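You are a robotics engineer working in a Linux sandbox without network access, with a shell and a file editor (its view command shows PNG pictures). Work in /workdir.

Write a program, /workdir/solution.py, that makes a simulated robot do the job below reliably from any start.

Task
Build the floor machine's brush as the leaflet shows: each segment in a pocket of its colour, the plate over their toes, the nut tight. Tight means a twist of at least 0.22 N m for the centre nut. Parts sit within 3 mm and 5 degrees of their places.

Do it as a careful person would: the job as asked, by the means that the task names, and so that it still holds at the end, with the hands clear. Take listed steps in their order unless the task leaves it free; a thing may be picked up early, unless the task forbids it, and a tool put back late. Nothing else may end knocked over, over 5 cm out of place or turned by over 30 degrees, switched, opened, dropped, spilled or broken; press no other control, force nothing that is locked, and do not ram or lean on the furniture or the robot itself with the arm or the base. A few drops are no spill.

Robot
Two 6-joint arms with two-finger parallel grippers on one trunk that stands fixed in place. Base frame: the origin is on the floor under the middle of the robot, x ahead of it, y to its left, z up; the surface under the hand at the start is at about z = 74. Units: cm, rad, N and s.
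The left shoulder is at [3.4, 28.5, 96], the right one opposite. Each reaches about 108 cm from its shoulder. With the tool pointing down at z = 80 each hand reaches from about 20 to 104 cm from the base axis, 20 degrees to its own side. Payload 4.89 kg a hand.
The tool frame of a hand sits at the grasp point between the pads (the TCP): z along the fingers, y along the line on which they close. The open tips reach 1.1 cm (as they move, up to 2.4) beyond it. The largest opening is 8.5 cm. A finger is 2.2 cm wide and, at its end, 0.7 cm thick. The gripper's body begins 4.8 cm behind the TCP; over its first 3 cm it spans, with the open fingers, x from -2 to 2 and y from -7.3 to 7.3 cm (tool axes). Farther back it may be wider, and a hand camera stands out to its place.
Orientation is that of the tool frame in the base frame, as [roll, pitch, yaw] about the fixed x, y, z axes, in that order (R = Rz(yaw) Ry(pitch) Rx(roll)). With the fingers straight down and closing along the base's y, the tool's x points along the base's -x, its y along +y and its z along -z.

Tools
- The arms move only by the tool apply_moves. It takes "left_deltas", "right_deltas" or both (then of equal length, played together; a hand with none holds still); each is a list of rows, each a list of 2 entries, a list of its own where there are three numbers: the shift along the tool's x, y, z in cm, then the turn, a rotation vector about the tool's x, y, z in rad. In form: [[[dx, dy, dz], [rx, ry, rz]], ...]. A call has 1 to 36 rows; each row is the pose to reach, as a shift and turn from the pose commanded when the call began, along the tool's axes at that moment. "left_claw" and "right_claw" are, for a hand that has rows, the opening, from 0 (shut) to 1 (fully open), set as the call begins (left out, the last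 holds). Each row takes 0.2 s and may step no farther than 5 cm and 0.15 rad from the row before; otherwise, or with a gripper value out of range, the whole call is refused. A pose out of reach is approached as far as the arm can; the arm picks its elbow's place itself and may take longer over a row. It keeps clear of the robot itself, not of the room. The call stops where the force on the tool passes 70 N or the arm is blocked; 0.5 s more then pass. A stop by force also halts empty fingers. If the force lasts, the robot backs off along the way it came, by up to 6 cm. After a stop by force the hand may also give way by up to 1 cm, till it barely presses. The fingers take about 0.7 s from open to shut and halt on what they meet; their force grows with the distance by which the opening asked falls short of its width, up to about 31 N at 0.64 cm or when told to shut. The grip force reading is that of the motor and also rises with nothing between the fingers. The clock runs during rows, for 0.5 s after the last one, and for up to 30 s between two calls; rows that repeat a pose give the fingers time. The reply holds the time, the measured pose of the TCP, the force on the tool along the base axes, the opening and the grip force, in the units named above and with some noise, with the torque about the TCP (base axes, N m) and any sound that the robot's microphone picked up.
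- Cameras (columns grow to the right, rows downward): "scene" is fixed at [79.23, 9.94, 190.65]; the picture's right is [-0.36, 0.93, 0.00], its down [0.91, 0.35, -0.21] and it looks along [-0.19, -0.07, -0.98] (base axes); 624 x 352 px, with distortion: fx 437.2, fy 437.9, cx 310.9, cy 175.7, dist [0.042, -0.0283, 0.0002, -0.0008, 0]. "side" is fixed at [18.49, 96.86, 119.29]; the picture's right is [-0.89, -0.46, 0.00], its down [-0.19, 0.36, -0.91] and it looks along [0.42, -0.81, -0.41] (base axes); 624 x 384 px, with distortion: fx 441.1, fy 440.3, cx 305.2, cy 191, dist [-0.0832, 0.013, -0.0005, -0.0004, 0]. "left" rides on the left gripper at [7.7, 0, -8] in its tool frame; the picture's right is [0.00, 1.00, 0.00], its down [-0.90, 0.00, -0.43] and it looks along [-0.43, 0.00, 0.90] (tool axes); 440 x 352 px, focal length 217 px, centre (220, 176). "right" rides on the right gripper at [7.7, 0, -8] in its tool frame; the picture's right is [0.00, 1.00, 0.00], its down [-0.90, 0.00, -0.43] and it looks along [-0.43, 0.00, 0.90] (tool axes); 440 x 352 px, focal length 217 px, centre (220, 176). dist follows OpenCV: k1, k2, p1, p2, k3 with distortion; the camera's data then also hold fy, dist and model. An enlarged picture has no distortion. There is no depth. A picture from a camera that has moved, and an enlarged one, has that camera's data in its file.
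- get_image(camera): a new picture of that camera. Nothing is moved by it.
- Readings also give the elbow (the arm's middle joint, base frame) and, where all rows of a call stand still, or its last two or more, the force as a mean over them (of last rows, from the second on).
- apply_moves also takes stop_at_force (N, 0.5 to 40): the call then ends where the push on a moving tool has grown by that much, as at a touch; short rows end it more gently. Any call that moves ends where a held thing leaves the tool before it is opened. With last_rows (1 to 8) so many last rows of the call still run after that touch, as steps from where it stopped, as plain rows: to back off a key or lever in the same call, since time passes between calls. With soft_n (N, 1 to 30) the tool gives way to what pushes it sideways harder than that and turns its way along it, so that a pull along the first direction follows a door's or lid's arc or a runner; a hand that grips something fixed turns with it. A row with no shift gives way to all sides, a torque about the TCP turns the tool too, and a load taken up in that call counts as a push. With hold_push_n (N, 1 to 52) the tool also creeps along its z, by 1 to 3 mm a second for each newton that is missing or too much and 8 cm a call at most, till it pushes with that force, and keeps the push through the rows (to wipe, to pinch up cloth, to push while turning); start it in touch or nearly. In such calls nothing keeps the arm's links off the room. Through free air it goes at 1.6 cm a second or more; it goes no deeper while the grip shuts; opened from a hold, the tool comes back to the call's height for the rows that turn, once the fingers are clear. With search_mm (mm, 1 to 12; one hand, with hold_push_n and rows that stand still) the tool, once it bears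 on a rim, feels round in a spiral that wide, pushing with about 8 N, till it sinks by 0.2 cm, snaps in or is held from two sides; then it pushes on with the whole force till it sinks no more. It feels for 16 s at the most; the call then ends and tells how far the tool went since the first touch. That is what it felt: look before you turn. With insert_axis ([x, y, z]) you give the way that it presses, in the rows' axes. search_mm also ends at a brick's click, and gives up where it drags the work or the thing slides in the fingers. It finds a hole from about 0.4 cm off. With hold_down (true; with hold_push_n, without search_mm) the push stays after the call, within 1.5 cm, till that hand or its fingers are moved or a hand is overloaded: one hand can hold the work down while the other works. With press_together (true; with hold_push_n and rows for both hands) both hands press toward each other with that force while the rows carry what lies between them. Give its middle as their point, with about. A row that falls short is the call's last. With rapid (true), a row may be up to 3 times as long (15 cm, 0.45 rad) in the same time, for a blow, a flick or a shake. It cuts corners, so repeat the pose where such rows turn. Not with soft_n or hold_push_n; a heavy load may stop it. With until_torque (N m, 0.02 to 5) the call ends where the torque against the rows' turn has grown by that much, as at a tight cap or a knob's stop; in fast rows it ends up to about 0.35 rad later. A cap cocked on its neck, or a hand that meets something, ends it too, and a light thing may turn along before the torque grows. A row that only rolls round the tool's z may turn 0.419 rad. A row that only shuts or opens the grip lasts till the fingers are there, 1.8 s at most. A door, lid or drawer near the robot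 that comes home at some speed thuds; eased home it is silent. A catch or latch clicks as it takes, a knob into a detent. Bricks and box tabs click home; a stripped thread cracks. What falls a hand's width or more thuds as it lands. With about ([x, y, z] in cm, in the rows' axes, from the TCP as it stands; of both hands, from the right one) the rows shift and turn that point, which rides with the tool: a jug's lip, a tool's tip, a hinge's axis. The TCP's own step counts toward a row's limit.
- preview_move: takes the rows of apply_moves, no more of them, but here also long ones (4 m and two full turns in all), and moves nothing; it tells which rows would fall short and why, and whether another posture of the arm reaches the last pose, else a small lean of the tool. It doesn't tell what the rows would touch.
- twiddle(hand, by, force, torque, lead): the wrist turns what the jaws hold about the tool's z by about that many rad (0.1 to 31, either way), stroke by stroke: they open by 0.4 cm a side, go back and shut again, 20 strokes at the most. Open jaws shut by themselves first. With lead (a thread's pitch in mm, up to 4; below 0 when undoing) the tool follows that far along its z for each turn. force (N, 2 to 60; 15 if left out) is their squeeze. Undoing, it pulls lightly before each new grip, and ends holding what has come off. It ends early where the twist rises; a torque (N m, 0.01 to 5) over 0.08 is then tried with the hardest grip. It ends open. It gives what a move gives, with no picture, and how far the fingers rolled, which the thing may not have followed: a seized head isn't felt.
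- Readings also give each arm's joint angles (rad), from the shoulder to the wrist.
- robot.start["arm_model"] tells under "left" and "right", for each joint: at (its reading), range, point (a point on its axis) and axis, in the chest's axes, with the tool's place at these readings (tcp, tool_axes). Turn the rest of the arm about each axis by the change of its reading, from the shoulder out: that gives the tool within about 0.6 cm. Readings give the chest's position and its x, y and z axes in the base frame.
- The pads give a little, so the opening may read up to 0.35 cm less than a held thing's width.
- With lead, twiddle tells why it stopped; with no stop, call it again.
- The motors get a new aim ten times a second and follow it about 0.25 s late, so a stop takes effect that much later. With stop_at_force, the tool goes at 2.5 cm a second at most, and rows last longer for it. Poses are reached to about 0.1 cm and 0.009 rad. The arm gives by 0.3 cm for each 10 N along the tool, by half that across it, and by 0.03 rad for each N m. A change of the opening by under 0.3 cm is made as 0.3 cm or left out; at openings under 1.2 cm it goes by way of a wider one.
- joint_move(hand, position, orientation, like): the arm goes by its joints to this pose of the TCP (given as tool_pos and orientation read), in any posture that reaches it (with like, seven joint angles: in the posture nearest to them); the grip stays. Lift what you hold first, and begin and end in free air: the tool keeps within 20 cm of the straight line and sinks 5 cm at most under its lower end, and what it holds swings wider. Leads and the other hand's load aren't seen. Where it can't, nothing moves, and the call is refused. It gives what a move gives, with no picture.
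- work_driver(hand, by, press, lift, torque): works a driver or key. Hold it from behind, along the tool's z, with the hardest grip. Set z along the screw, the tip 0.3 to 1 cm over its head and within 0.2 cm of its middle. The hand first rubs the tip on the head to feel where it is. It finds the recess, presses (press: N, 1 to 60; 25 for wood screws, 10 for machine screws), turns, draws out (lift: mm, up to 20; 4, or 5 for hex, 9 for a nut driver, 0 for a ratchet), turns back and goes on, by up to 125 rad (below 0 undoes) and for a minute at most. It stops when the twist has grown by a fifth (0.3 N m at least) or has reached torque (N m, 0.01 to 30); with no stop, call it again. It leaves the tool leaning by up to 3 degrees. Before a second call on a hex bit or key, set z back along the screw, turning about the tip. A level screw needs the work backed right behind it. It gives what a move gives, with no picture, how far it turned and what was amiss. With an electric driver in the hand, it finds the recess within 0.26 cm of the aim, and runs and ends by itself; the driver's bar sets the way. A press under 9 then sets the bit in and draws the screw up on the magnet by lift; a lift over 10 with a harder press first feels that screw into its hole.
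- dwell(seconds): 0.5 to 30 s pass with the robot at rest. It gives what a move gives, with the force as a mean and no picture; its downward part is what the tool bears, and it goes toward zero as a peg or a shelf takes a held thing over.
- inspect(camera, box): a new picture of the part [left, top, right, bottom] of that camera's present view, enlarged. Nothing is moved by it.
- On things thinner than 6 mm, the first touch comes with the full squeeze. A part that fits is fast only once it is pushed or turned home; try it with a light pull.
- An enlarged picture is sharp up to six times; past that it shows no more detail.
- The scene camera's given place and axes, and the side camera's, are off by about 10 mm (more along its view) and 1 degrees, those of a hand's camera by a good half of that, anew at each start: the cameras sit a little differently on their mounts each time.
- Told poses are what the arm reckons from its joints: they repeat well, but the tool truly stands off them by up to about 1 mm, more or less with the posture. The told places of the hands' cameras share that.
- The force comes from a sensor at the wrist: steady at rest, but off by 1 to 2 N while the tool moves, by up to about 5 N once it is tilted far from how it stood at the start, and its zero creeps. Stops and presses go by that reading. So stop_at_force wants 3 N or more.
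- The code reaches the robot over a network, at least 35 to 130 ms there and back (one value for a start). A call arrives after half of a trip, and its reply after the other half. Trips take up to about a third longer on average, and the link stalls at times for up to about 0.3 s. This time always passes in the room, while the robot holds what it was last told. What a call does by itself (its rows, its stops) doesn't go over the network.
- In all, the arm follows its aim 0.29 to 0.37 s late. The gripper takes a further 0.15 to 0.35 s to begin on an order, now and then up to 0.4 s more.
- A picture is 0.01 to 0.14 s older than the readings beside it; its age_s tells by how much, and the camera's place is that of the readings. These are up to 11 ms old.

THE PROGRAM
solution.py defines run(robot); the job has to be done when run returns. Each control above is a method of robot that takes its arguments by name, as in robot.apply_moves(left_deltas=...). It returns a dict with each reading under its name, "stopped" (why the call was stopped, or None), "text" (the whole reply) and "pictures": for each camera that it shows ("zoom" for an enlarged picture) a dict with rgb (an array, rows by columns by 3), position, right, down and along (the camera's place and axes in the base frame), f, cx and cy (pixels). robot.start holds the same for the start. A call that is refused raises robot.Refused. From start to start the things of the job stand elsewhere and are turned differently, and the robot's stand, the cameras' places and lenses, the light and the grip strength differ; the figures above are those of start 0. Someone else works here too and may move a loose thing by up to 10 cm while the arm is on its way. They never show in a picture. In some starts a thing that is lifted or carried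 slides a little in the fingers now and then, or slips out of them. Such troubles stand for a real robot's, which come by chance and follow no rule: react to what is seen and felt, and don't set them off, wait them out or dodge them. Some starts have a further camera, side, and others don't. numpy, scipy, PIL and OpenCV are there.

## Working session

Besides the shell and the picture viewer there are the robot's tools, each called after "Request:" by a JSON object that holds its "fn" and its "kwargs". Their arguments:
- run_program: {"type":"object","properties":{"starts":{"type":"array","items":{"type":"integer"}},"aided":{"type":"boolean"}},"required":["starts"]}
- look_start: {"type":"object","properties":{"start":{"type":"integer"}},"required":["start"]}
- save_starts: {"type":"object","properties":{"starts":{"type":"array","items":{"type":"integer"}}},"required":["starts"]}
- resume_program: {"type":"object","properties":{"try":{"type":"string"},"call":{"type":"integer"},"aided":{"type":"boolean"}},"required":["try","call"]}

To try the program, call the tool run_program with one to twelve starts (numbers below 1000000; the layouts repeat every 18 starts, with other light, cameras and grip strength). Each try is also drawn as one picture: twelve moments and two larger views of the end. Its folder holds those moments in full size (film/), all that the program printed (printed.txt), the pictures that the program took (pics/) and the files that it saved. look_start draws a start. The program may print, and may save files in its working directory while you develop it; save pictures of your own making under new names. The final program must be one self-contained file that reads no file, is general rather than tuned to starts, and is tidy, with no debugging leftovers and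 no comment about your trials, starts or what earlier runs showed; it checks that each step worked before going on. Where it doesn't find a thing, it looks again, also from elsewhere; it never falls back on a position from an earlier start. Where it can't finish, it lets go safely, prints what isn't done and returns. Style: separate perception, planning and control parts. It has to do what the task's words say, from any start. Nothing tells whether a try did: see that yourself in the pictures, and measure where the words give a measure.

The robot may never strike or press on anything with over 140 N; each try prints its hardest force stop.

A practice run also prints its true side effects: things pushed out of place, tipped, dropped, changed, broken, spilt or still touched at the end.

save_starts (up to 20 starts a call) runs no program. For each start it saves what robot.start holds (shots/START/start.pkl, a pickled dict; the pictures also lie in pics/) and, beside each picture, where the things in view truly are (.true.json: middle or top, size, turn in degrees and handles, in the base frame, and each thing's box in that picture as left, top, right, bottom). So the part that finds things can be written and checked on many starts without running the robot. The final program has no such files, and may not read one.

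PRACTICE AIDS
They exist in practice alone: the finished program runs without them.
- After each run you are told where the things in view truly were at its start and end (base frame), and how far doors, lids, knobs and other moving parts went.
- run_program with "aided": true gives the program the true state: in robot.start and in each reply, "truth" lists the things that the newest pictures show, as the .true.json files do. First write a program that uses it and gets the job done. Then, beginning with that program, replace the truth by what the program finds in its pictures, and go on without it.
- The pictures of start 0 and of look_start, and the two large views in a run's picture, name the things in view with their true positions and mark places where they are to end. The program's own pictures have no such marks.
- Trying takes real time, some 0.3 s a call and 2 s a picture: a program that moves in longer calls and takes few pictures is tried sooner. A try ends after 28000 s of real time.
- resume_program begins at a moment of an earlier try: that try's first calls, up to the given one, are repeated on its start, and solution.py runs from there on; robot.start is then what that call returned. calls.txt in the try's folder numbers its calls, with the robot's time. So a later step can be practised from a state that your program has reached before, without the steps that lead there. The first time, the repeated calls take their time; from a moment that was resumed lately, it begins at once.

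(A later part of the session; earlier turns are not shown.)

```bash
cd /workdir && ls -la . src dev runs && cat src/0_head.py src/1_shapes.py
```

```text
.:
total 44
drwxr-xr-x  9 agent agent 4096 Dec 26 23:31 .
drwxr-xr-x 22 root  root  4096 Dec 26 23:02 ..
drwxr-xr-x  2 agent agent 4096 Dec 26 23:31 dev
drwxr-xr-x  2 agent agent 4096 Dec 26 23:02 pics
drwxr-xr-x  8 agent agent 4096 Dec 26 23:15 runs
drwxr-xr-x 38 agent agent 4096 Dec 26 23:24 shots
-rw-r--r--  1 agent agent 4461 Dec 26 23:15 solution.py
drwxr-xr-x  2 agent agent 4096 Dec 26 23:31 src
drwxr-xr-x  3 agent agent 4096 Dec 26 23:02 start0
drwxr-xr-x  2 agent agent 4096 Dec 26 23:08 view

dev:
total 64
drwxr-xr-x 2 agent agent 4096 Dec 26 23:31 .
drwxr-xr-x 9 agent agent 4096 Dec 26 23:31 ..
-rw-r--r-- 1 agent agent  236 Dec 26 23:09 cal0.pkl
-rw-r--r-- 1 agent agent 2947 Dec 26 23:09 cal0.py
-rw-r--r-- 1 agent agent 1174 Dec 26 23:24 col.py
-rw-r--r-- 1 agent agent 1419 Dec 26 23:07 e1.py
-rw-r--r-- 1 agent agent 2220 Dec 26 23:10 e2.py
-rw-r--r-- 1 agent agent  852 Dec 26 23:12 e3.py
-rw-r--r-- 1 agent agent 3219 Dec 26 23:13 e4.py
-rw-r--r-- 1 agent agent  705 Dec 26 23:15 e5.py
-rw-r--r-- 1 agent agent 3756 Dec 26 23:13 explib.py
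-rw-r--r-- 1 agent agent 1120 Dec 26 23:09 geo0.py
-rw-r--r-- 1 agent agent  619 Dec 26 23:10 geo1.py
-rw-r--r-- 1 agent agent  616 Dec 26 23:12 geo2.py
-rw-r--r-- 1 agent agent  560 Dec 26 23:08 mont.py
-rw-r--r-- 1 agent agent 2128 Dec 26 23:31 t_detect.py

runs:
total 32
drwxr-xr-x 8 agent agent 4096 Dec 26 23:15 .
drwxr-xr-x 9 agent agent 4096 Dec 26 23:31 ..
drwxr-xr-x 4 agent agent 4096 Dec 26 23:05 002_start0
drwxr-xr-x 4 agent agent 4096 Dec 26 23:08 003_start0
drwxr-xr-x 4 agent agent 4096 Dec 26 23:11 004_start0
drwxr-xr-x 4 agent agent 4096 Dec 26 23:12 005_start0
drwxr-xr-x 4 agent agent 4096 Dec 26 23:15 006_start0
drwxr-xr-x 4 agent agent 4096 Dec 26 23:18 007_start0

src:
total 36
drwxr-xr-x 2 agent agent  4096 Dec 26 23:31 .
drwxr-xr-x 9 agent agent  4096 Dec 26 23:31 ..
-rw-r--r-- 1 agent agent  1624 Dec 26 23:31 0_head.py
-rw-r--r-- 1 agent agent  3767 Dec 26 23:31 1_shapes.py
-rw-r--r-- 1 agent agent 16902 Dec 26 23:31 2_perception.py
"""Builds the floor machine's brush in the leaflet's order: red segments, blue segments, plate, nut.

Lengths are in cm, angles in rad, forces in N; poses are 4 x 4 matrices in the base frame.
The file has five parts: the things' shapes, perception, planning, control and the job itself.
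"""

import itertools
import math
from dataclasses import dataclass, replace

import cv2
import numpy as np
from scipy.optimize import least_squares
from scipy.spatial.transform import Rotation

UP = np.array([0.0, 0.0, 1.0])


def make_pose(position=(0, 0, 0), turn=(0, 0, 0)):
    """The pose with this position and this rotation vector."""
    pose = np.eye(4)
    pose[:3, :3] = Rotation.from_rotvec(turn).as_matrix()
    pose[:3, 3] = position
    return pose


def level_pose(x, y, z, yaw=0.0):
    return make_pose((x, y, z), (0, 0, yaw))


def shifted(pose, shift):
    """The pose moved along the base's axes."""
    return make_pose(shift) @ pose


def transform(pose, points):
    return np.asarray(points, float) @ pose[:3, :3].T + pose[:3, 3]


def relative(frame, pose):
    return np.linalg.solve(frame, pose)


def turn_of(pose):
    return Rotation.from_matrix(pose[:3, :3]).as_rotvec()


def yaw_of(pose):
    return math.atan2(pose[1, 0], pose[0, 0])


def wrap(angle, period=2 * math.pi):
    return (angle + period / 2) % period - period / 2


def spacing(a, b):
    """The level distance between two poses."""
    return float(np.linalg.norm(a[:2, 3] - b[:2, 3]))


def angle_between(a, b):
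    return float(np.linalg.norm(turn_of(relative(a, b))))


def unit(vector):
    return vector / np.linalg.norm(vector)


# ======================================================================================
# The things' shapes
# ======================================================================================
# Disc: origin in the middle of its upper face, x through a red pocket.
# Segment: origin under its middle, x from toe to heel. Plate and nut: origin under the hole.
# Leaflet: origin in the middle of its lower edge, x toward its stand.

NOMINAL_TABLE = 74.0
COLOURS = ("red", "blue")
POCKETS = range(8)
DISC_RADIUS, DISC_THICKNESS = 14.0, 1.4
MARK_RADIUS, SEAT_RADIUS = 9.5, 8.5
WALL_HEIGHT, HUB_HEIGHT, STUD_HEIGHT = 0.8, 0.7, 3.7
SEGMENT_HEIGHT, BLOCK_MIDDLE = 5.1, 0.6
PLATE_RADIUS, PLATE_HEIGHT, BOSS_RADIUS, HOLE_RADIUS = 5.0, 1.6, 1.6, 0.43
NUT_RADIUS, NUT_HEIGHT, BRASS_RADIUS = 1.8, 1.6, 0.6
THREAD_PITCH_MM = 1.25
LEAFLET_HALF_WIDTH, LEAFLET_HEIGHT, LEAFLET_SLANT, LEAFLET_DEPTH = 21.0, 26.5, 13.4, 19.3


@dataclass
class Shape:
    """A convex piece of a thing: its corners, what shows on either side of its outline, and
    how exactly that outline follows them. Without `inside` it only hides other pieces."""

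    name: str
    corners: np.ndarray
    inside: str = None
    outside: str = None
    sigma: float = 0.02


def box(x0, x1, half_width, z0, z1):
    return np.array(list(itertools.product((x0, x1), (-half_width, half_width), (z0, z1))), float)


def cylinder(radius, *heights, sides=72):
    angles = np.arange(sides) * 2 * math.pi / sides
    return np.array([(radius * math.cos(a), radius * math.sin(a), z) for z in heights for a in angles])


def segment_shapes(colour):
    return [
        Shape("block", box(-3.3, 4.48, 1.48, 0.03, 1.55), colour),
        Shape("toe", box(-4.48, -3.3, 0.98, 0.03, 0.66), colour),
        Shape("bristles", box(-2.9, 4.1, 1.1, 1.55, 4.9), colour, sigma=0.15),
    ]


def pocket_colour(pocket):
    return COLOURS[pocket % 2]


def seat(pocket):
    """A seated segment's pose on the disc."""
    return level_pose(0, 0, 0, pocket * math.pi / 4) @ make_pose((SEAT_RADIUS, 0, 0))


def mark_shape(pocket):
    corners = box(MARK_RADIUS - 2.5, MARK_RADIUS + 2.5, 0.6, 0, 0)[::2]
    turned = transform(level_pose(0, 0, 0, pocket * math.pi / 4), corners)
    return Shape(f"mark {pocket}", turned, pocket_colour(pocket), "grey")


def disc_shapes(filled=()):
    """The disc with segments in the pockets named."""
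    shapes = [Shape("rim", cylinder(DISC_RADIUS, -DISC_THICKNESS, -0.1), "grey", "table", 0.06)]
    for pocket in POCKETS:
        if pocket not in filled:
            shapes.append(mark_shape(pocket))
            continue
        for shape in segment_shapes(pocket_colour(pocket)):
            shapes.append(replace(shape, name=f"{shape.name} {pocket}", sigma=max(shape.sigma, 0.1),
                                  corners=transform(seat(pocket), shape.corners)))
    return shapes


PLATE_RIM = Shape("rim", cylinder(PLATE_RADIUS, 0.0, 0.3), "grey", "table", 0.04)
PLATE_HOLE = Shape("hole", cylinder(HOLE_RADIUS, PLATE_HEIGHT, sides=24), "shade")
NUT_BODY = Shape("body", cylinder(NUT_RADIUS, 0.0, NUT_HEIGHT, sides=32), "grey", "table", 0.12)
NUT_RING = Shape("ring", cylinder(BRASS_RADIUS, NUT_HEIGHT, sides=24), "brass")
LEAFLET_BOARD = Shape("board", np.array([(u * LEAFLET_SLANT, v * LEAFLET_HALF_WIDTH, u * LEAFLET_HEIGHT)
                                         for u in (0, 1) for v in (-1, 1)]), "grey", "table", 0.2)


def shapes_of(kind):
    return {"plate": [PLATE_RIM], "nut": [NUT_BODY, NUT_RING]}.get(kind) or segment_shapes(kind)


@dataclass(eq=False)
class Part:
    """A loose part: its kind ("red", "blue", "plate" or "nut") and where it lies."""

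    kind: str
    pose: np.ndarray

    @property
    def is_segment(self):
        return self.kind in COLOURS
```

```bash
cd /workdir && cat src/2_perception.py
```

```text
# ======================================================================================
# Perception
# ======================================================================================

CELL = 0.25
WORK_AREA = (20.0, 125.0, -75.0, 75.0)
ON_TABLE = (3.0, 3.0, 0, 0, 0, 0.5)


def ramp(values, low, high):
    return np.clip((values - low) / (high - low), 0, 1)


def log_colours(rgb):
    return np.log(cv2.GaussianBlur(rgb.astype(np.float32), (0, 0), 0.8) + 6)


def table_tint(rgb):
    """The table's log colour in a wide picture, where it is the one large green surface."""
    logs = log_colours(rgb).reshape(-1, 3)
    green = logs[:, 1] - (logs[:, 0] + logs[:, 2]) / 2
    lit = (logs[:, 1] > math.log(45)) & (np.abs(logs[:, 0] - logs[:, 2]) < 0.5)
    return np.median(logs[lit & (green > np.percentile(green[lit], 92) - 0.05)], axis=0)


def material_maps(rgb, tint):
    """For each material, how surely (0 to 1) each pixel shows it."""
    red, green, blue = np.moveaxis(log_colours(rgb) - tint.astype(np.float32), 2, 0)
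    maps = {"red": ramp(red - green, 0.35, 0.85) * ramp(green - blue, 0.7, 0.4),
            "blue": ramp(blue - red, 0.2, 0.7),
            "brass": ramp(green - blue, 0.1, 0.5) * ramp(red - green, 0.05, 0.2),
            "dark": ramp(green, -0.35, -0.85)}
    plain = ramp(np.abs(red - blue), 0.65, 0.35)
    maps["table"] = ramp(green - (red + blue) / 2, -0.11, -0.02) * plain * ramp(green, -1.0, -0.65)
    maps["grey"] = (1 - maps["table"]) * (1 - maps["red"]) * (1 - maps["blue"])
    maps["shade"] = ramp(green - cv2.GaussianBlur(green, (0, 0), 14), 0.0, -0.5)
    return maps


class Picture:
    """One picture with its camera's geometry. `told` is the camera's pose as the robot gives it."""

    def __init__(self, shot, tint, mount):
        rgb, self.f = shot["rgb"], shot["f"]
        self.centre = np.array([shot["cx"], shot["cy"]]) - 0.5
        if shot.get("dist") is not None:
            lens = np.array([[self.f, 0, self.centre[0]], [0, shot.get("fy", self.f), self.centre[1]], [0, 0, 1]])
            ideal = lens.copy()
            ideal[1, 1] = self.f
            rgb = cv2.undistort(rgb, lens, np.asarray(shot["dist"], float), None, ideal)
        axes = np.column_stack([shot["right"], shot["down"], shot["along"]])
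        self.told = make_pose(shot["position"], Rotation.from_matrix(axes).as_rotvec())
        self.pose = self.told @ mount
        self.size = np.array(rgb.shape[1::-1])
        self.maps = material_maps(rgb, tint)

    def project(self, points, camera=None):
        local = transform(np.linalg.inv(self.pose if camera is None else camera), points)
        return self.centre + self.f * local[..., :2] / np.maximum(local[..., 2:], 0.1)

    def shows(self, pixels, border=0):
        return np.all((pixels >= border) & (pixels <= self.size - 1 - border), axis=-1)

    def sample(self, image, pixels):
        """The image's values at a 2-d array of pixel places; 0 outside the picture."""
        return cv2.remap(image, np.clip(pixels, -9, 9999).astype(np.float32), None, cv2.INTER_LINEAR)

    def pixels_per_cm(self, point):
        return self.f / max((point - self.pose[:3, 3]) @ self.pose[:3, 2], 1.0)


class PlanView:
    """A picture laid out on a level plane; rows run along the base's x, columns along its y."""

    def __init__(self, picture, height, area=WORK_AREA):
        self.picture, self.height, self.origin = picture, height, np.array(area[::2])
        x, y = np.meshgrid(np.arange(*area[:2], CELL), np.arange(*area[2:], CELL), indexing="ij")
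        self.points = np.dstack([x, y, np.full_like(x, height)])
        self.pixels = picture.project(self.points)
        self.seen = picture.shows(self.pixels).astype(np.float32)

    def __getitem__(self, material):
        return self.picture.sample(self.picture.maps[material], self.pixels) * self.seen

    def ring_mean(self, image, inner, outer):
        """At each cell, the image's mean over the seen part of a ring around it, and that part's share."""
        steps = np.arange(-int(outer / CELL), int(outer / CELL) + 1) * CELL
        radii = np.hypot(*np.meshgrid(steps, steps))
        kernel = ((radii >= inner) & (radii <= outer)).astype(np.float32)
        total, share = (cv2.filter2D(layer, -1, kernel / kernel.sum(), borderType=cv2.BORDER_CONSTANT)
                        for layer in (image, self.seen))
        return total / np.maximum(share, 0.05), share

    def silhouette(self, shapes, pose, corner=(0, 0), size=None):
        """The cells that a thing covers, in a window of the view."""
        mask, eye = np.zeros(size or self.seen.shape, np.uint8), self.picture.pose[:3, 3]
        for shape in shapes:
            rays = transform(pose, shape.corners) - eye
            cast = eye[:2] + rays[:, :2] * (self.height - eye[2]) / np.minimum(rays[:, 2:], -1.0)
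            cells = ((cast - self.origin) / CELL - corner)[:, ::-1]
            cv2.fillConvexPoly(mask, cv2.convexHull(np.round(cells * 16).astype(np.int32)), 1, shift=4)
        return mask


def best_cell(scores):
    return np.unravel_index(np.argmax(scores), scores.shape)


def around(pose, radius):
    x, y = pose[:2, 3]
    return x - radius, x + radius, y - radius, y + radius


# ---- Fitting a thing's outline to the edges in pictures ----

def outline_samples(picture, shapes, pose):
    """Yields, for each shape, visible points on its outline (in the thing's frame) and their outward normals."""
    pixels = [picture.project(transform(pose, shape.corners)).astype(np.float32) for shape in shapes]
    hulls = [cv2.convexHull(corners, returnPoints=False).ravel() for corners in pixels]
    scale = picture.pixels_per_cm(pose[:3, 3])
    sides = []
    for corners, hull in zip(pixels, hulls):
        along = corners[np.roll(hull, -1)] - corners[hull]
        normals = along[:, ::-1] * (1, -1) / np.maximum(np.linalg.norm(along, axis=1, keepdims=True), 1e-6)
        sides.append((normals, np.sum(normals * corners[hull], axis=1), np.linalg.norm(along, axis=1)))
    for index, (shape, hull) in enumerate(zip(shapes, hulls)):
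        if shape.inside is None or len(hull) < 3:
            continue
        normals, _, lengths = sides[index]
        ends = np.cumsum(lengths)
        places = np.linspace(0, ends[-1], int(np.clip(ends[-1] / max(2.5, 0.12 * scale), 12, 300)), endpoint=False)
        side = np.searchsorted(ends, places, side="right")
        part = (1 - (ends[side] - places) / lengths[side])[:, None]
        points = shape.corners[hull[side]] * (1 - part) + shape.corners[np.roll(hull, -1)[side]] * part
        spots = picture.project(transform(pose, points))
        keep = picture.shows(spots, 4)
        for other, (other_normals, offsets, _) in zip(shapes, sides):
            if other is not shape and other.name != "rim":
                margin = 1 + scale * (other.sigma if other.sigma > shape.sigma else 0)
                keep &= np.max(spots @ other_normals.T - offsets, axis=1) > margin
        if keep.any():
            yield shape, points[keep], normals[side][keep]


def find_edges(picture, shape, spots, normals, reach):
    """How far out along each normal the shape's edge lies (pixels), and whether one was found."""
    step, span = 0.5, 5
    offsets = np.arange(-int(reach / step) - span, int(reach / step) + span + 1) * step
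    lines = spots[:, None] + normals[:, None] * offsets[None, :, None]
    inside = picture.sample(picture.maps[shape.inside], lines)
    outside = picture.sample(picture.maps[shape.outside], lines) if shape.outside else 1 - inside
    kernel = np.r_[np.ones(span), 0, -np.ones(span)].astype(np.float32)[None] / (2 * span)
    response = cv2.filter2D((inside - outside) * picture.shows(lines), -1, kernel)[:, span - 1:1 - span]
    offsets = offsets[span - 1:1 - span]
    peak = 1 + np.argmax((response * (1 - 0.3 * (offsets / reach) ** 2))[:, 1:-1], axis=1)
    before, here, after = (response[np.arange(len(spots)), peak + k] for k in (-1, 0, 1))
    fraction = np.clip(0.5 * (after - before) / np.maximum(2 * here - before - after, 1e-4), -1, 1)
    return offsets[peak] + step * fraction, here > (0.52 if shape.outside == "table" else 0.35)


@dataclass
class Fit:
    """A fitted pose; for each shape, how many outline points were looked for and how many agree."""

    pose: np.ndarray
    sought: dict
    agreed: dict

    def support(self, *names):
        """The share of these shapes' visible outline that lies on edges of the picture."""
        sought, agreed = (sum(n for name, n in counts.items() if name.startswith(names))
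                          for counts in (self.sought, self.agreed))
        return agreed / max(sought, 8)


def fit_outline(pictures, shapes, guess, freedom, reach=1.0):
    """Moves a thing from `guess` till its outline lies on the pictures' edges, sought within `reach`.

    `freedom` is the expected error of the guess along and about the thing's axes; 0 holds one fixed.
    """
    free = np.flatnonzero(freedom)
    prior = np.diag(1 / np.asarray(freedom, float)[free] ** 2)
    change = np.zeros(6)

    def moved(by):
        return guess @ make_pose(by[:3], by[3:])

    for width in reach * np.array([1, 1, 0.6, 0.35, 0.2, 0.12, 0.12]):
        pose, nudged = moved(change), [moved(change + 1e-4 * np.eye(6)[axis]) for axis in free]
        normal_matrix, gradient = prior.copy(), -prior @ change[free]
        sought, agreed = {}, {}
        for picture in pictures:
            for shape, points, normals in outline_samples(picture, shapes, pose):
                world = transform(pose, points)
                spots, scale = picture.project(world), picture.pixels_per_cm(world.mean(axis=0))
                sigma = math.hypot(shape.sigma * scale, 0.3)
                window = max(width * scale, 2.5 * sigma, 3.0)
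                misses, found = find_edges(picture, shape, spots, normals, window)
                slopes = np.column_stack([np.sum((picture.project(transform(other, points)) - spots) * normals, axis=1)
                                          for other in nudged]) / 1e-4
                weights = found / (1 + (misses / max(0.35 * window, sigma)) ** 2) ** 2 / sigma ** 2
                normal_matrix += slopes.T @ (slopes * weights[:, None])
                gradient += slopes.T @ (weights * misses)
                close = found & (np.abs(misses) < max(2 * sigma, 0.08 * scale, 1.2))
                sought[shape.name] = sought.get(shape.name, 0) + len(points)
                agreed[shape.name] = agreed.get(shape.name, 0) + int(close.sum())
        change[free] += np.linalg.solve(normal_matrix, gradient)
    return Fit(moved(change), sought, agreed)


# ---- Finding things ----

def find_disc(picture, height):
    """The disc's pose, roughly: a large round patch on the table with red and blue spokes. Or None."""
    view = PlanView(picture, height)
    table = view["table"]
    within, share = view.ring_mean(table, 0, DISC_RADIUS - 0.5)
    beside, _ = view.ring_mean(table, DISC_RADIUS + 0.5, DISC_RADIUS + 2)
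    scores = (beside - 4 * within) * (share > 0.6)
    cell = best_cell(scores)
    offsets = view.points[..., :2] - view.points[cell][:2]
    spokes = np.abs(np.linalg.norm(offsets, axis=2) - MARK_RADIUS) < 2.5
    angles = np.arctan2(offsets[spokes][:, 1], offsets[spokes][:, 0])
    wave = np.mean((view["red"] - view["blue"])[spokes] * np.exp(4j * angles))
    if scores[cell] < 0.3 or abs(wave) < 0.04:
        return None
    return level_pose(*view.points[cell], np.angle(wave) / 4)


def find_leaflet(pictures, table):
    """The leaflet's pose, from where its lower edge and sides stand out against the table. Or None."""
    lower = [((0, v, 0), (-1, 0, 0)) for v in np.linspace(-19, 19, 10)]
    sides = [((u * LEAFLET_SLANT, side * LEAFLET_HALF_WIDTH, u * LEAFLET_HEIGHT), (0, side, 0))
             for u in np.linspace(0.04, 0.3, 5) for side in (-1, 1)]
    points, outward = (np.array(column, float) for column in zip(*lower, *sides))
    places = np.array(list(itertools.product(np.arange(55, 120, 1.0), np.arange(-45, 45, 1.0), [table])))
    best, best_score = None, 0.45
    for yaw in np.radians(np.arange(-24, 25, 4)):
        turn, edges = level_pose(0, 0, 0, yaw), 0.0
        for picture in pictures:
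            inner, outer = (picture.project(places[:, None] + transform(turn, points + 1.2 * way * outward))
                            for way in (-1, 1))
            edges = np.maximum(edges, picture.sample(1 - picture.maps["table"] - picture.maps["dark"], inner)
                               * picture.sample(picture.maps["table"], outer))
        scores = edges.mean(axis=1)
        if scores.max() > best_score:
            best, best_score = level_pose(*places[scores.argmax()], yaw), scores.max()
    return None if best is None else fit_outline(pictures, [LEAFLET_BOARD], best, (2, 2, 0, 0, 0, 0.1), 2.0).pose


def find_plate(picture, floor, area):
    view = PlanView(picture, floor + 0.3, area)
    within, share = view.ring_mean(view["grey"], 0, PLATE_RADIUS - 0.4)
    beside, _ = view.ring_mean(view["table"], PLATE_RADIUS + 0.3, PLATE_RADIUS + 1.3)
    scores = (beside - 3 * (1 - within)) * (share > 0.9)
    cell = best_cell(scores)
    if scores[cell] < 0.3:
        return []
    fit = fit_outline([picture], [PLATE_RIM], level_pose(*view.points[cell][:2], floor), (2, 2, 0, 0, 0, 0))
    return [Part("plate", fit.pose)] if fit.support("rim") > 0.55 else []


def find_nut(picture, floor, area):
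    view = PlanView(picture, floor + NUT_HEIGHT, area)
    brass, _ = view.ring_mean(view["brass"], 0, BRASS_RADIUS + 0.1)
    body, share = view.ring_mean(view["grey"] * (1 - view["brass"]), 0.9, 1.5)
    dark, _ = view.ring_mean(view["dark"], 0.9, 1.5)
    beside, _ = view.ring_mean(view["table"] + view["red"] + view["blue"], 3.0, 4.0)
    scores = brass * body * (0.3 + dark) * ramp(beside, 0.3, 0.7) * (share > 0.9)
    cell = best_cell(scores)
    if scores[cell] < 0.04:
        return []
    fit = fit_outline([picture], shapes_of("nut"), level_pose(*view.points[cell][:2], floor), (1, 1, 0, 0, 0, 0), 0.5)
    return [Part("nut", fit.pose)] if fit.support("body") > 0.3 else []


def match_segment(view, blob, cell, colour, floor):
    """The upright segment that best covers the blob around this cell, and how well it does (0 to 1)."""
    shapes, half, slack = segment_shapes(colour), 36, 16
    wide = half + slack
    window = np.pad(blob, wide)[cell[0]:cell[0] + 2 * wide + 1, cell[1]:cell[1] + 2 * wide + 1]
    signed, corner, size = 2 * window.astype(np.float32) - 1, np.array(cell) - half, (2 * half + 1,) * 2
    tries = []
    for yaw in np.arange(24) * math.pi / 12:
        pose = level_pose(*view.points[cell][:2], floor, yaw)
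        scores = cv2.matchTemplate(signed, view.silhouette(shapes, pose, corner, size).astype(np.float32), cv2.TM_CCORR)
        tries.append((scores.max(), shifted(pose, (*(np.array(best_cell(scores)) - slack) * CELL, 0))))
    rough = max(tries, key=lambda entry: entry[0])[1]
    rated = []
    for guess in (rough, rough @ level_pose(BLOCK_MIDDLE, 0, 0, math.pi)):
        fit = fit_outline([view.picture], shapes, guess, ON_TABLE, 1.2)
        cover = view.silhouette(shapes, fit.pose)
        halo = cv2.dilate(cover, np.ones((7, 7), np.uint8))
        overlap = np.sum(cover & blob) / max(np.sum(cover | (blob & halo)), 1)
        rated.append((overlap + 0.3 * fit.support("block", "toe"), overlap, fit.pose))
    return max(rated, key=lambda entry: entry[0])[:0:-1]


def find_segments(picture, colour, floor, area, hidden=()):
    """The segments of one colour; `hidden` lists (shapes, pose) of things whose colours don't count."""
    view = PlanView(picture, floor + 2, area)
    blob = cv2.morphologyEx((view[colour] > 0.5).astype(np.uint8), cv2.MORPH_CLOSE, np.ones((3, 3), np.uint8))
    for shapes, pose in hidden:
        blob &= 1 - cv2.dilate(view.silhouette(shapes, pose), np.ones((3, 3), np.uint8))
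    labels, stats = cv2.connectedComponentsWithStats(blob)[1:3]
    blob &= stats[labels, cv2.CC_STAT_AREA] * CELL ** 2 < 200
    near_table, _ = view.ring_mean(view["table"], 4, 16)
    found = []
    for _ in range(10):
        thickness = cv2.distanceTransform(blob, cv2.DIST_L2, 3) * CELL * (near_table > 0.15)
        cell = best_cell(thickness)
        if thickness[cell] < 1.05:
            break
        pose, overlap = match_segment(view, blob, cell, colour, floor)
        if overlap > 0.55:
            found.append(Part(colour, pose))
        blob &= 1 - cv2.dilate(view.silhouette(segment_shapes(colour), pose), np.ones((5, 5), np.uint8))
        cv2.circle(blob, (int(cell[1]), int(cell[0])), 4, 0, -1)
    return found


def find_parts(picture, kind, floor, area=WORK_AREA, hidden=()):
    if kind in COLOURS:
        return find_segments(picture, kind, floor, area, hidden)
    return (find_plate if kind == "plate" else find_nut)(picture, floor, area)
```

```bash
cd /workdir && cat dev/explib.py dev/cal0.py dev/t_detect.py dev/mont.py
```

```text
import numpy as np, pickle, cv2, math
from scipy.spatial.transform import Rotation as Rot
np.set_printoptions(precision=3, suppress=True, linewidth=160)
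def down(yaw):
    "tool pointing down, tool x along azimuth yaw"
    c,s=math.cos(yaw),math.sin(yaw)
    return np.array([[c,s,0],[s,-c,0],[0,0,-1.]])
CAMP=np.array([7.7,0,-8.]); CAMA=np.array([-0.431,0,0.902])
class Bot:
    def __init__(s,robot):
        s.r=robot; s.last=dict(robot.start); s.log=[]
    def call(s,name,**k):
        rep=getattr(s.r,name)(**k)
        for a,b in rep.items():
            if a!='pictures': s.last[a]=b
        return rep
    def pose(s,h):
        return np.array(s.last[h+'_tool_pos'],float), Rot.from_euler('xyz',s.last[h+'_orientation']).as_matrix()
    def go(s,h,p,R=None,step=4.5,claw=None,hold=0,**k):
        p0,R0=s.pose(h)
        if R is None: R=R0
        d=R0.T@(np.array(p,float)-p0); rv=Rot.from_matrix(R0.T@R).as_rotvec()
        n=max(1,int(math.ceil(max(np.linalg.norm(d)/step,np.linalg.norm(rv)/0.14))))
        n=min(n,36)
        rows=[[list(d*(i+1)/n),list(rv*(i+1)/n)] for i in range(n)]
        rows+= [rows[-1]]*min(hold,36-n)
        a={h+'_deltas':rows}
        if claw is not None: a[h+'_claw']=claw
        rep=s.call('apply_moves',**a,**k)
        p1,R1=s.pose(h)
        print(h,'go',np.array(p,float),'->',p1,'rot err',Rot.from_matrix(R.T@R1).as_rotvec(),'stop',rep['stopped'],'F',rep.get(h+'_wrist_force'),'w',rep.get(h+'_width'),rep.get(h+'_finger_force'),'t',rep.get('time'),list(rep.get('pictures',{})))
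        return rep
    def look_at(s,h,target,dist,yaw,pitch=0.0):
        R=down(yaw)@Rot.from_rotvec([0,pitch,0]).as_matrix()
        p=np.array(target,float)-R@(CAMP+CAMA*dist)
        return s.go(h,p,R)
    def snap(s,cam,tag,box=None):
        rep=s.call('get_image',camera=cam) if box is None else s.call('inspect',camera=cam,box=box)
        pic=rep['pictures']['zoom' if box else cam]
        s.log.append(dict(tag=tag,cam=cam,pic=pic,pose={h:s.pose(h) for h in('left','right')},truth=rep.get('truth'),joints={h:s.last[h+'_joint angles'] for h in ('left','right')}))
        return pic
    def save(s,name='log.pkl'):
        pickle.dump(s.log,open(name,'wb'))
class Bot2(Bot):
    def __init__(s,robot):
        super().__init__(robot); s.cmd={h:s.pose(h) for h in ('left','right')}; s.quiet=False
    def go(s,h,p,R=None,step=4.5,claw=None,hold=0,**k):
        p0,R0=s.cmd[h]
        if R is None: R=R0
        if p is None: p=p0
        p=np.array(p,float)
        d=R0.T@(p-p0); rv=Rot.from_matrix(R0.T@R).as_rotvec()
        n=min(36,max(1,int(math.ceil(max(np.linalg.norm(d)/step,np.linalg.norm(rv)/0.14)))))
        rows=[[list(d*(i+1)/n),list(rv*(i+1)/n)] for i in range(n)]
        rows+= [rows[-1]]*min(hold,36-n)
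        a={h+'_deltas':rows}
        if claw is not None: a[h+'_claw']=claw
        rep=s.call('apply_moves',**a,**k)
        p1,R1=s.pose(h)
        if rep['stopped'] or 'hold_push_n' in k:
            u=p-p0
            s.cmd[h]=(p0+u*np.dot(p1-p0,u)/np.dot(u,u),R) if np.dot(u,u)>1e-6 and 'hold_push_n' not in k else (p1,R1)
        else: s.cmd[h]=(p,R)
        if not s.quiet: print(h[0],'go',p,'err',p1-p,'rot',Rot.from_matrix(R.T@R1).as_rotvec(),'stop',(rep['stopped'] or '')[:20],'F',rep.get(h+'_wrist_force'),'w',rep.get(h+'_width'),rep.get(h+'_finger_force'),'t',rep.get('time'))
        return rep
    def truth(s,name,zmin=0):
        rep=s.call('get_image',camera='scene')
        print('TRUTH',[(t['centre'],t['yaw'],t['tilt'],t['foot_top_z']) for t in rep['truth'] if name in t['name'] and t['centre'][2]>zmin])
    def extra(s,rep):
        print('   TEXT',[l for l in rep['text'].split('\n') if not l.startswith(('left_','right_','chest','time','left joints','right joints'))])
import pickle,sys,numpy as np,cv2
from scipy.optimize import least_squares
from scipy.spatial.transform import Rotation as Rot
np.set_printoptions(precision=3, suppress=True, linewidth=160)
L=pickle.load(open('runs/003_start0/log.pkl','rb'))
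def cam(pic,x=np.zeros(6)):
    R=np.column_stack([pic['right'],pic['down'],pic['along']]); u,s,v=np.linalg.svd(R); R=u@v
    return np.array(pic['position'])+R@x[:3], R@Rot.from_rotvec(x[3:6]).as_matrix()
def proj(pic,x,P):
    p,R=cam(pic,x); q=(np.atleast_2d(P)-p)@R
    return np.column_stack([pic['cx']+pic['f']*q[:,0]/q[:,2],pic['cy']+pic['f']*q[:,1]/q[:,2]])
def back(pic,x,uv,z):
    p,R=cam(pic,x); d=np.column_stack([(uv[:,0]-pic['cx'])/pic['f'],(uv[:,1]-pic['cy'])/pic['f'],np.ones(len(uv))])@R.T
    t=(z-p[2])/d[:,2]; return p+d*t[:,None], t**2/np.abs(d[:,2])/pic['f']**2
OFF=0.5
def marks(pic,x):
    im=pic['rgb'].astype(float); out=[]
    for col,ch in (('r',im[...,0]-im[...,1]),('b',im[...,2]-im[...,0])):
        s=im.sum(2)+30
        n,lab,st,_=cv2.connectedComponentsWithStats(((ch/s)>(0.2 if col=='r' else 0.1)).astype(np.uint8))
        for i in range(1,n):
            if st[i,4]<60: continue
            m=(lab==i).astype(np.uint8); big=cv2.dilate(m,np.ones((5,5)))>0; ring=(cv2.dilate(m,np.ones((7,7)))>0)&~big
            core=cv2.erode(m,np.ones((3,3)))>0
            if not core.any() or big[0].any() or big[-1].any() or big[:,0].any() or big[:,-1].any(): continue
            lo,hi=np.median(ch[ring]),np.median(ch[core])
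            v,u=np.nonzero(big); w=np.clip(((ch[big]-lo)/(hi-lo)-0.5)*1.5+0.5,0,1)
            P,a=back(pic,x,np.column_stack([u,v])+OFF,75.2); w=w*a
            c=(P*w[:,None]).sum(0)/w.sum(); cov=np.cov(P[:,:2].T,aweights=w,ddof=0); e=np.sqrt(12*np.linalg.eigvalsh(cov))
            if np.linalg.norm(c[:2]-[54.9,7.7])<12 and 4<e[1]<6.5: out.append((col,c,e,proj(pic,x,c)[0]))
    return out
if __name__=='__main__':
  for OFF in (0,0.5):
    x=np.zeros(6)
    for it in range(2):
        obs=[]
        for l in L:
            if l['tag'].startswith('disc'):
                for col,c,e,uv in marks(l['pic'],x):
                    k=round((np.degrees(np.arctan2(c[1]-7.7,c[0]-54.9))-3)/45)%8
                    obs.append((l['pic'],k,uv,e,col))
        def res(v):
            r=[]
            for pic,k,uv,e,col in obs:
                a=v[9]+k*np.pi/4
                r+=list((proj(pic,v[:6],[v[6]+v[10]*np.cos(a),v[7]+v[10]*np.sin(a),v[8]])[0]-uv)*217/pic['f'])
            return np.array(r)
        s=least_squares(res,[0,0,0,0,0,0,54.9,7.7,75.2,0.05,9.5]); x=s.x[:6]
        print(OFF,len(obs),s.x,np.degrees(s.x[9]),np.std(s.fun),np.mean([o[3] for o in obs],0))
    print(np.sqrt(np.diag(np.linalg.inv(s.jac.T@s.jac)))*np.std(s.fun))
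    print([(o[1],o[4]) for o in obs[:8]])
  pickle.dump(s.x,open('dev/cal0.pkl','wb'))
  for l in L[:14:2]:
    p,R=l['pose']['left']; c,C=cam(l['pic']); print(R.T@(c-p),Rot.from_matrix(R.T@C).as_rotvec())
import pickle,sys,json,glob,time
exec(''.join(open(f'src/{n}.py').read() for n in ('0_head','1_shapes','2_perception')))
np.set_printoptions(precision=2, suppress=True, linewidth=160)
ids=list(range(18))+list(range(100,118)) if len(sys.argv)<2 else [int(a) for a in sys.argv[1:]]
tot={}
for i in ids:
    s=pickle.load(open(f'shots/{i}/start.pkl','rb'))
    T={}
    for f in glob.glob(f'shots/{i}/pics/*.true.json'):
        for t in json.load(open(f))['things']: T[(t['name'],tuple(t['centre']))]=t
    T=list(T.values()); t0=time.time()
    pics={c:Picture(s['pictures'][c],table_tint(s['pictures'][c]['rgb']),np.eye(4)) for c in ('scene','left','right')}
    lf=find_leaflet([pics['left'],pics['right']],74)
    tl=[t for t in T if 'leaflet' in t['name']]
    line=f"{i} leaf {None if lf is None else (transform(lf,[9.65,0,0])[:2],round(math.degrees(yaw_of(lf))-90))} true {[(t['centre'][:2],t['yaw']) for t in tl]}"
    for c,p in pics.items():
        d=find_disc(p,75.4); td=[t for t in T if 'disc' in t['name']][0]; off=np.zeros(2)
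        if d is not None:
            f=fit_outline([p],disc_shapes(),d,(2,2,2,0,0,0.2),1.5); off=f.pose[:2,3]-td['centre'][:2]
            line+=f"\n   {c} disc {off} {wrap(math.degrees(yaw_of(f.pose))-td['yaw'],90):.1f} s{f.support('rim'):.2f}/{f.support('mark'):.2f}"
        else: line+=f"\n   {c} disc none"
        for kind,nm in (('red','segment'),('blue','segment'),('plate','plate'),('nut','nut')):
            for part in find_parts(p,kind,74,hidden=[([LEAFLET_BOARD],lf)] if lf is not None else []):
                t=min((t for t in T if nm in t['name']),key=lambda t:np.linalg.norm(part.pose[:2,3]-off-t['centre'][:2]))
                e=np.linalg.norm(part.pose[:2,3]-off-t['centre'][:2]); a=wrap(math.degrees(yaw_of(part.pose))-t['yaw'],360) if nm=='segment' else 0
                k='false' if e>3.5 else 'flip' if abs(a)>150 else 'yaw' if abs(a)>12 else 'ok'
                tot[(c,nm,k)]=tot.get((c,nm,k),0)+1
                line+=f" {kind[0]}{'' if k=='ok' else ':'+k+str(part.pose[:2,3].round())}"
    print(line, f'{time.time()-t0:.1f}s')
print(sorted(tot.items()))
import numpy as np
from PIL import Image
def mont(ims, out, cols=4, scale=1.0, gain=1.0):
    ims=[Image.fromarray(np.clip(np.asarray(i)*gain,0,255).astype(np.uint8)) if gain!=1 else Image.fromarray(np.asarray(i)) for i in ims]
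    if scale!=1: ims=[i.resize((int(i.width*scale),int(i.height*scale)),Image.LANCZOS) for i in ims]
    w=max(i.width for i in ims); h=max(i.height for i in ims)
    rows=(len(ims)+cols-1)//cols
    W=Image.new('RGB',(w*min(cols,len(ims)),h*rows))
    for k,i in enumerate(ims): W.paste(i,((k%cols)*w,(k//cols)*h))
    W.save(out)
```

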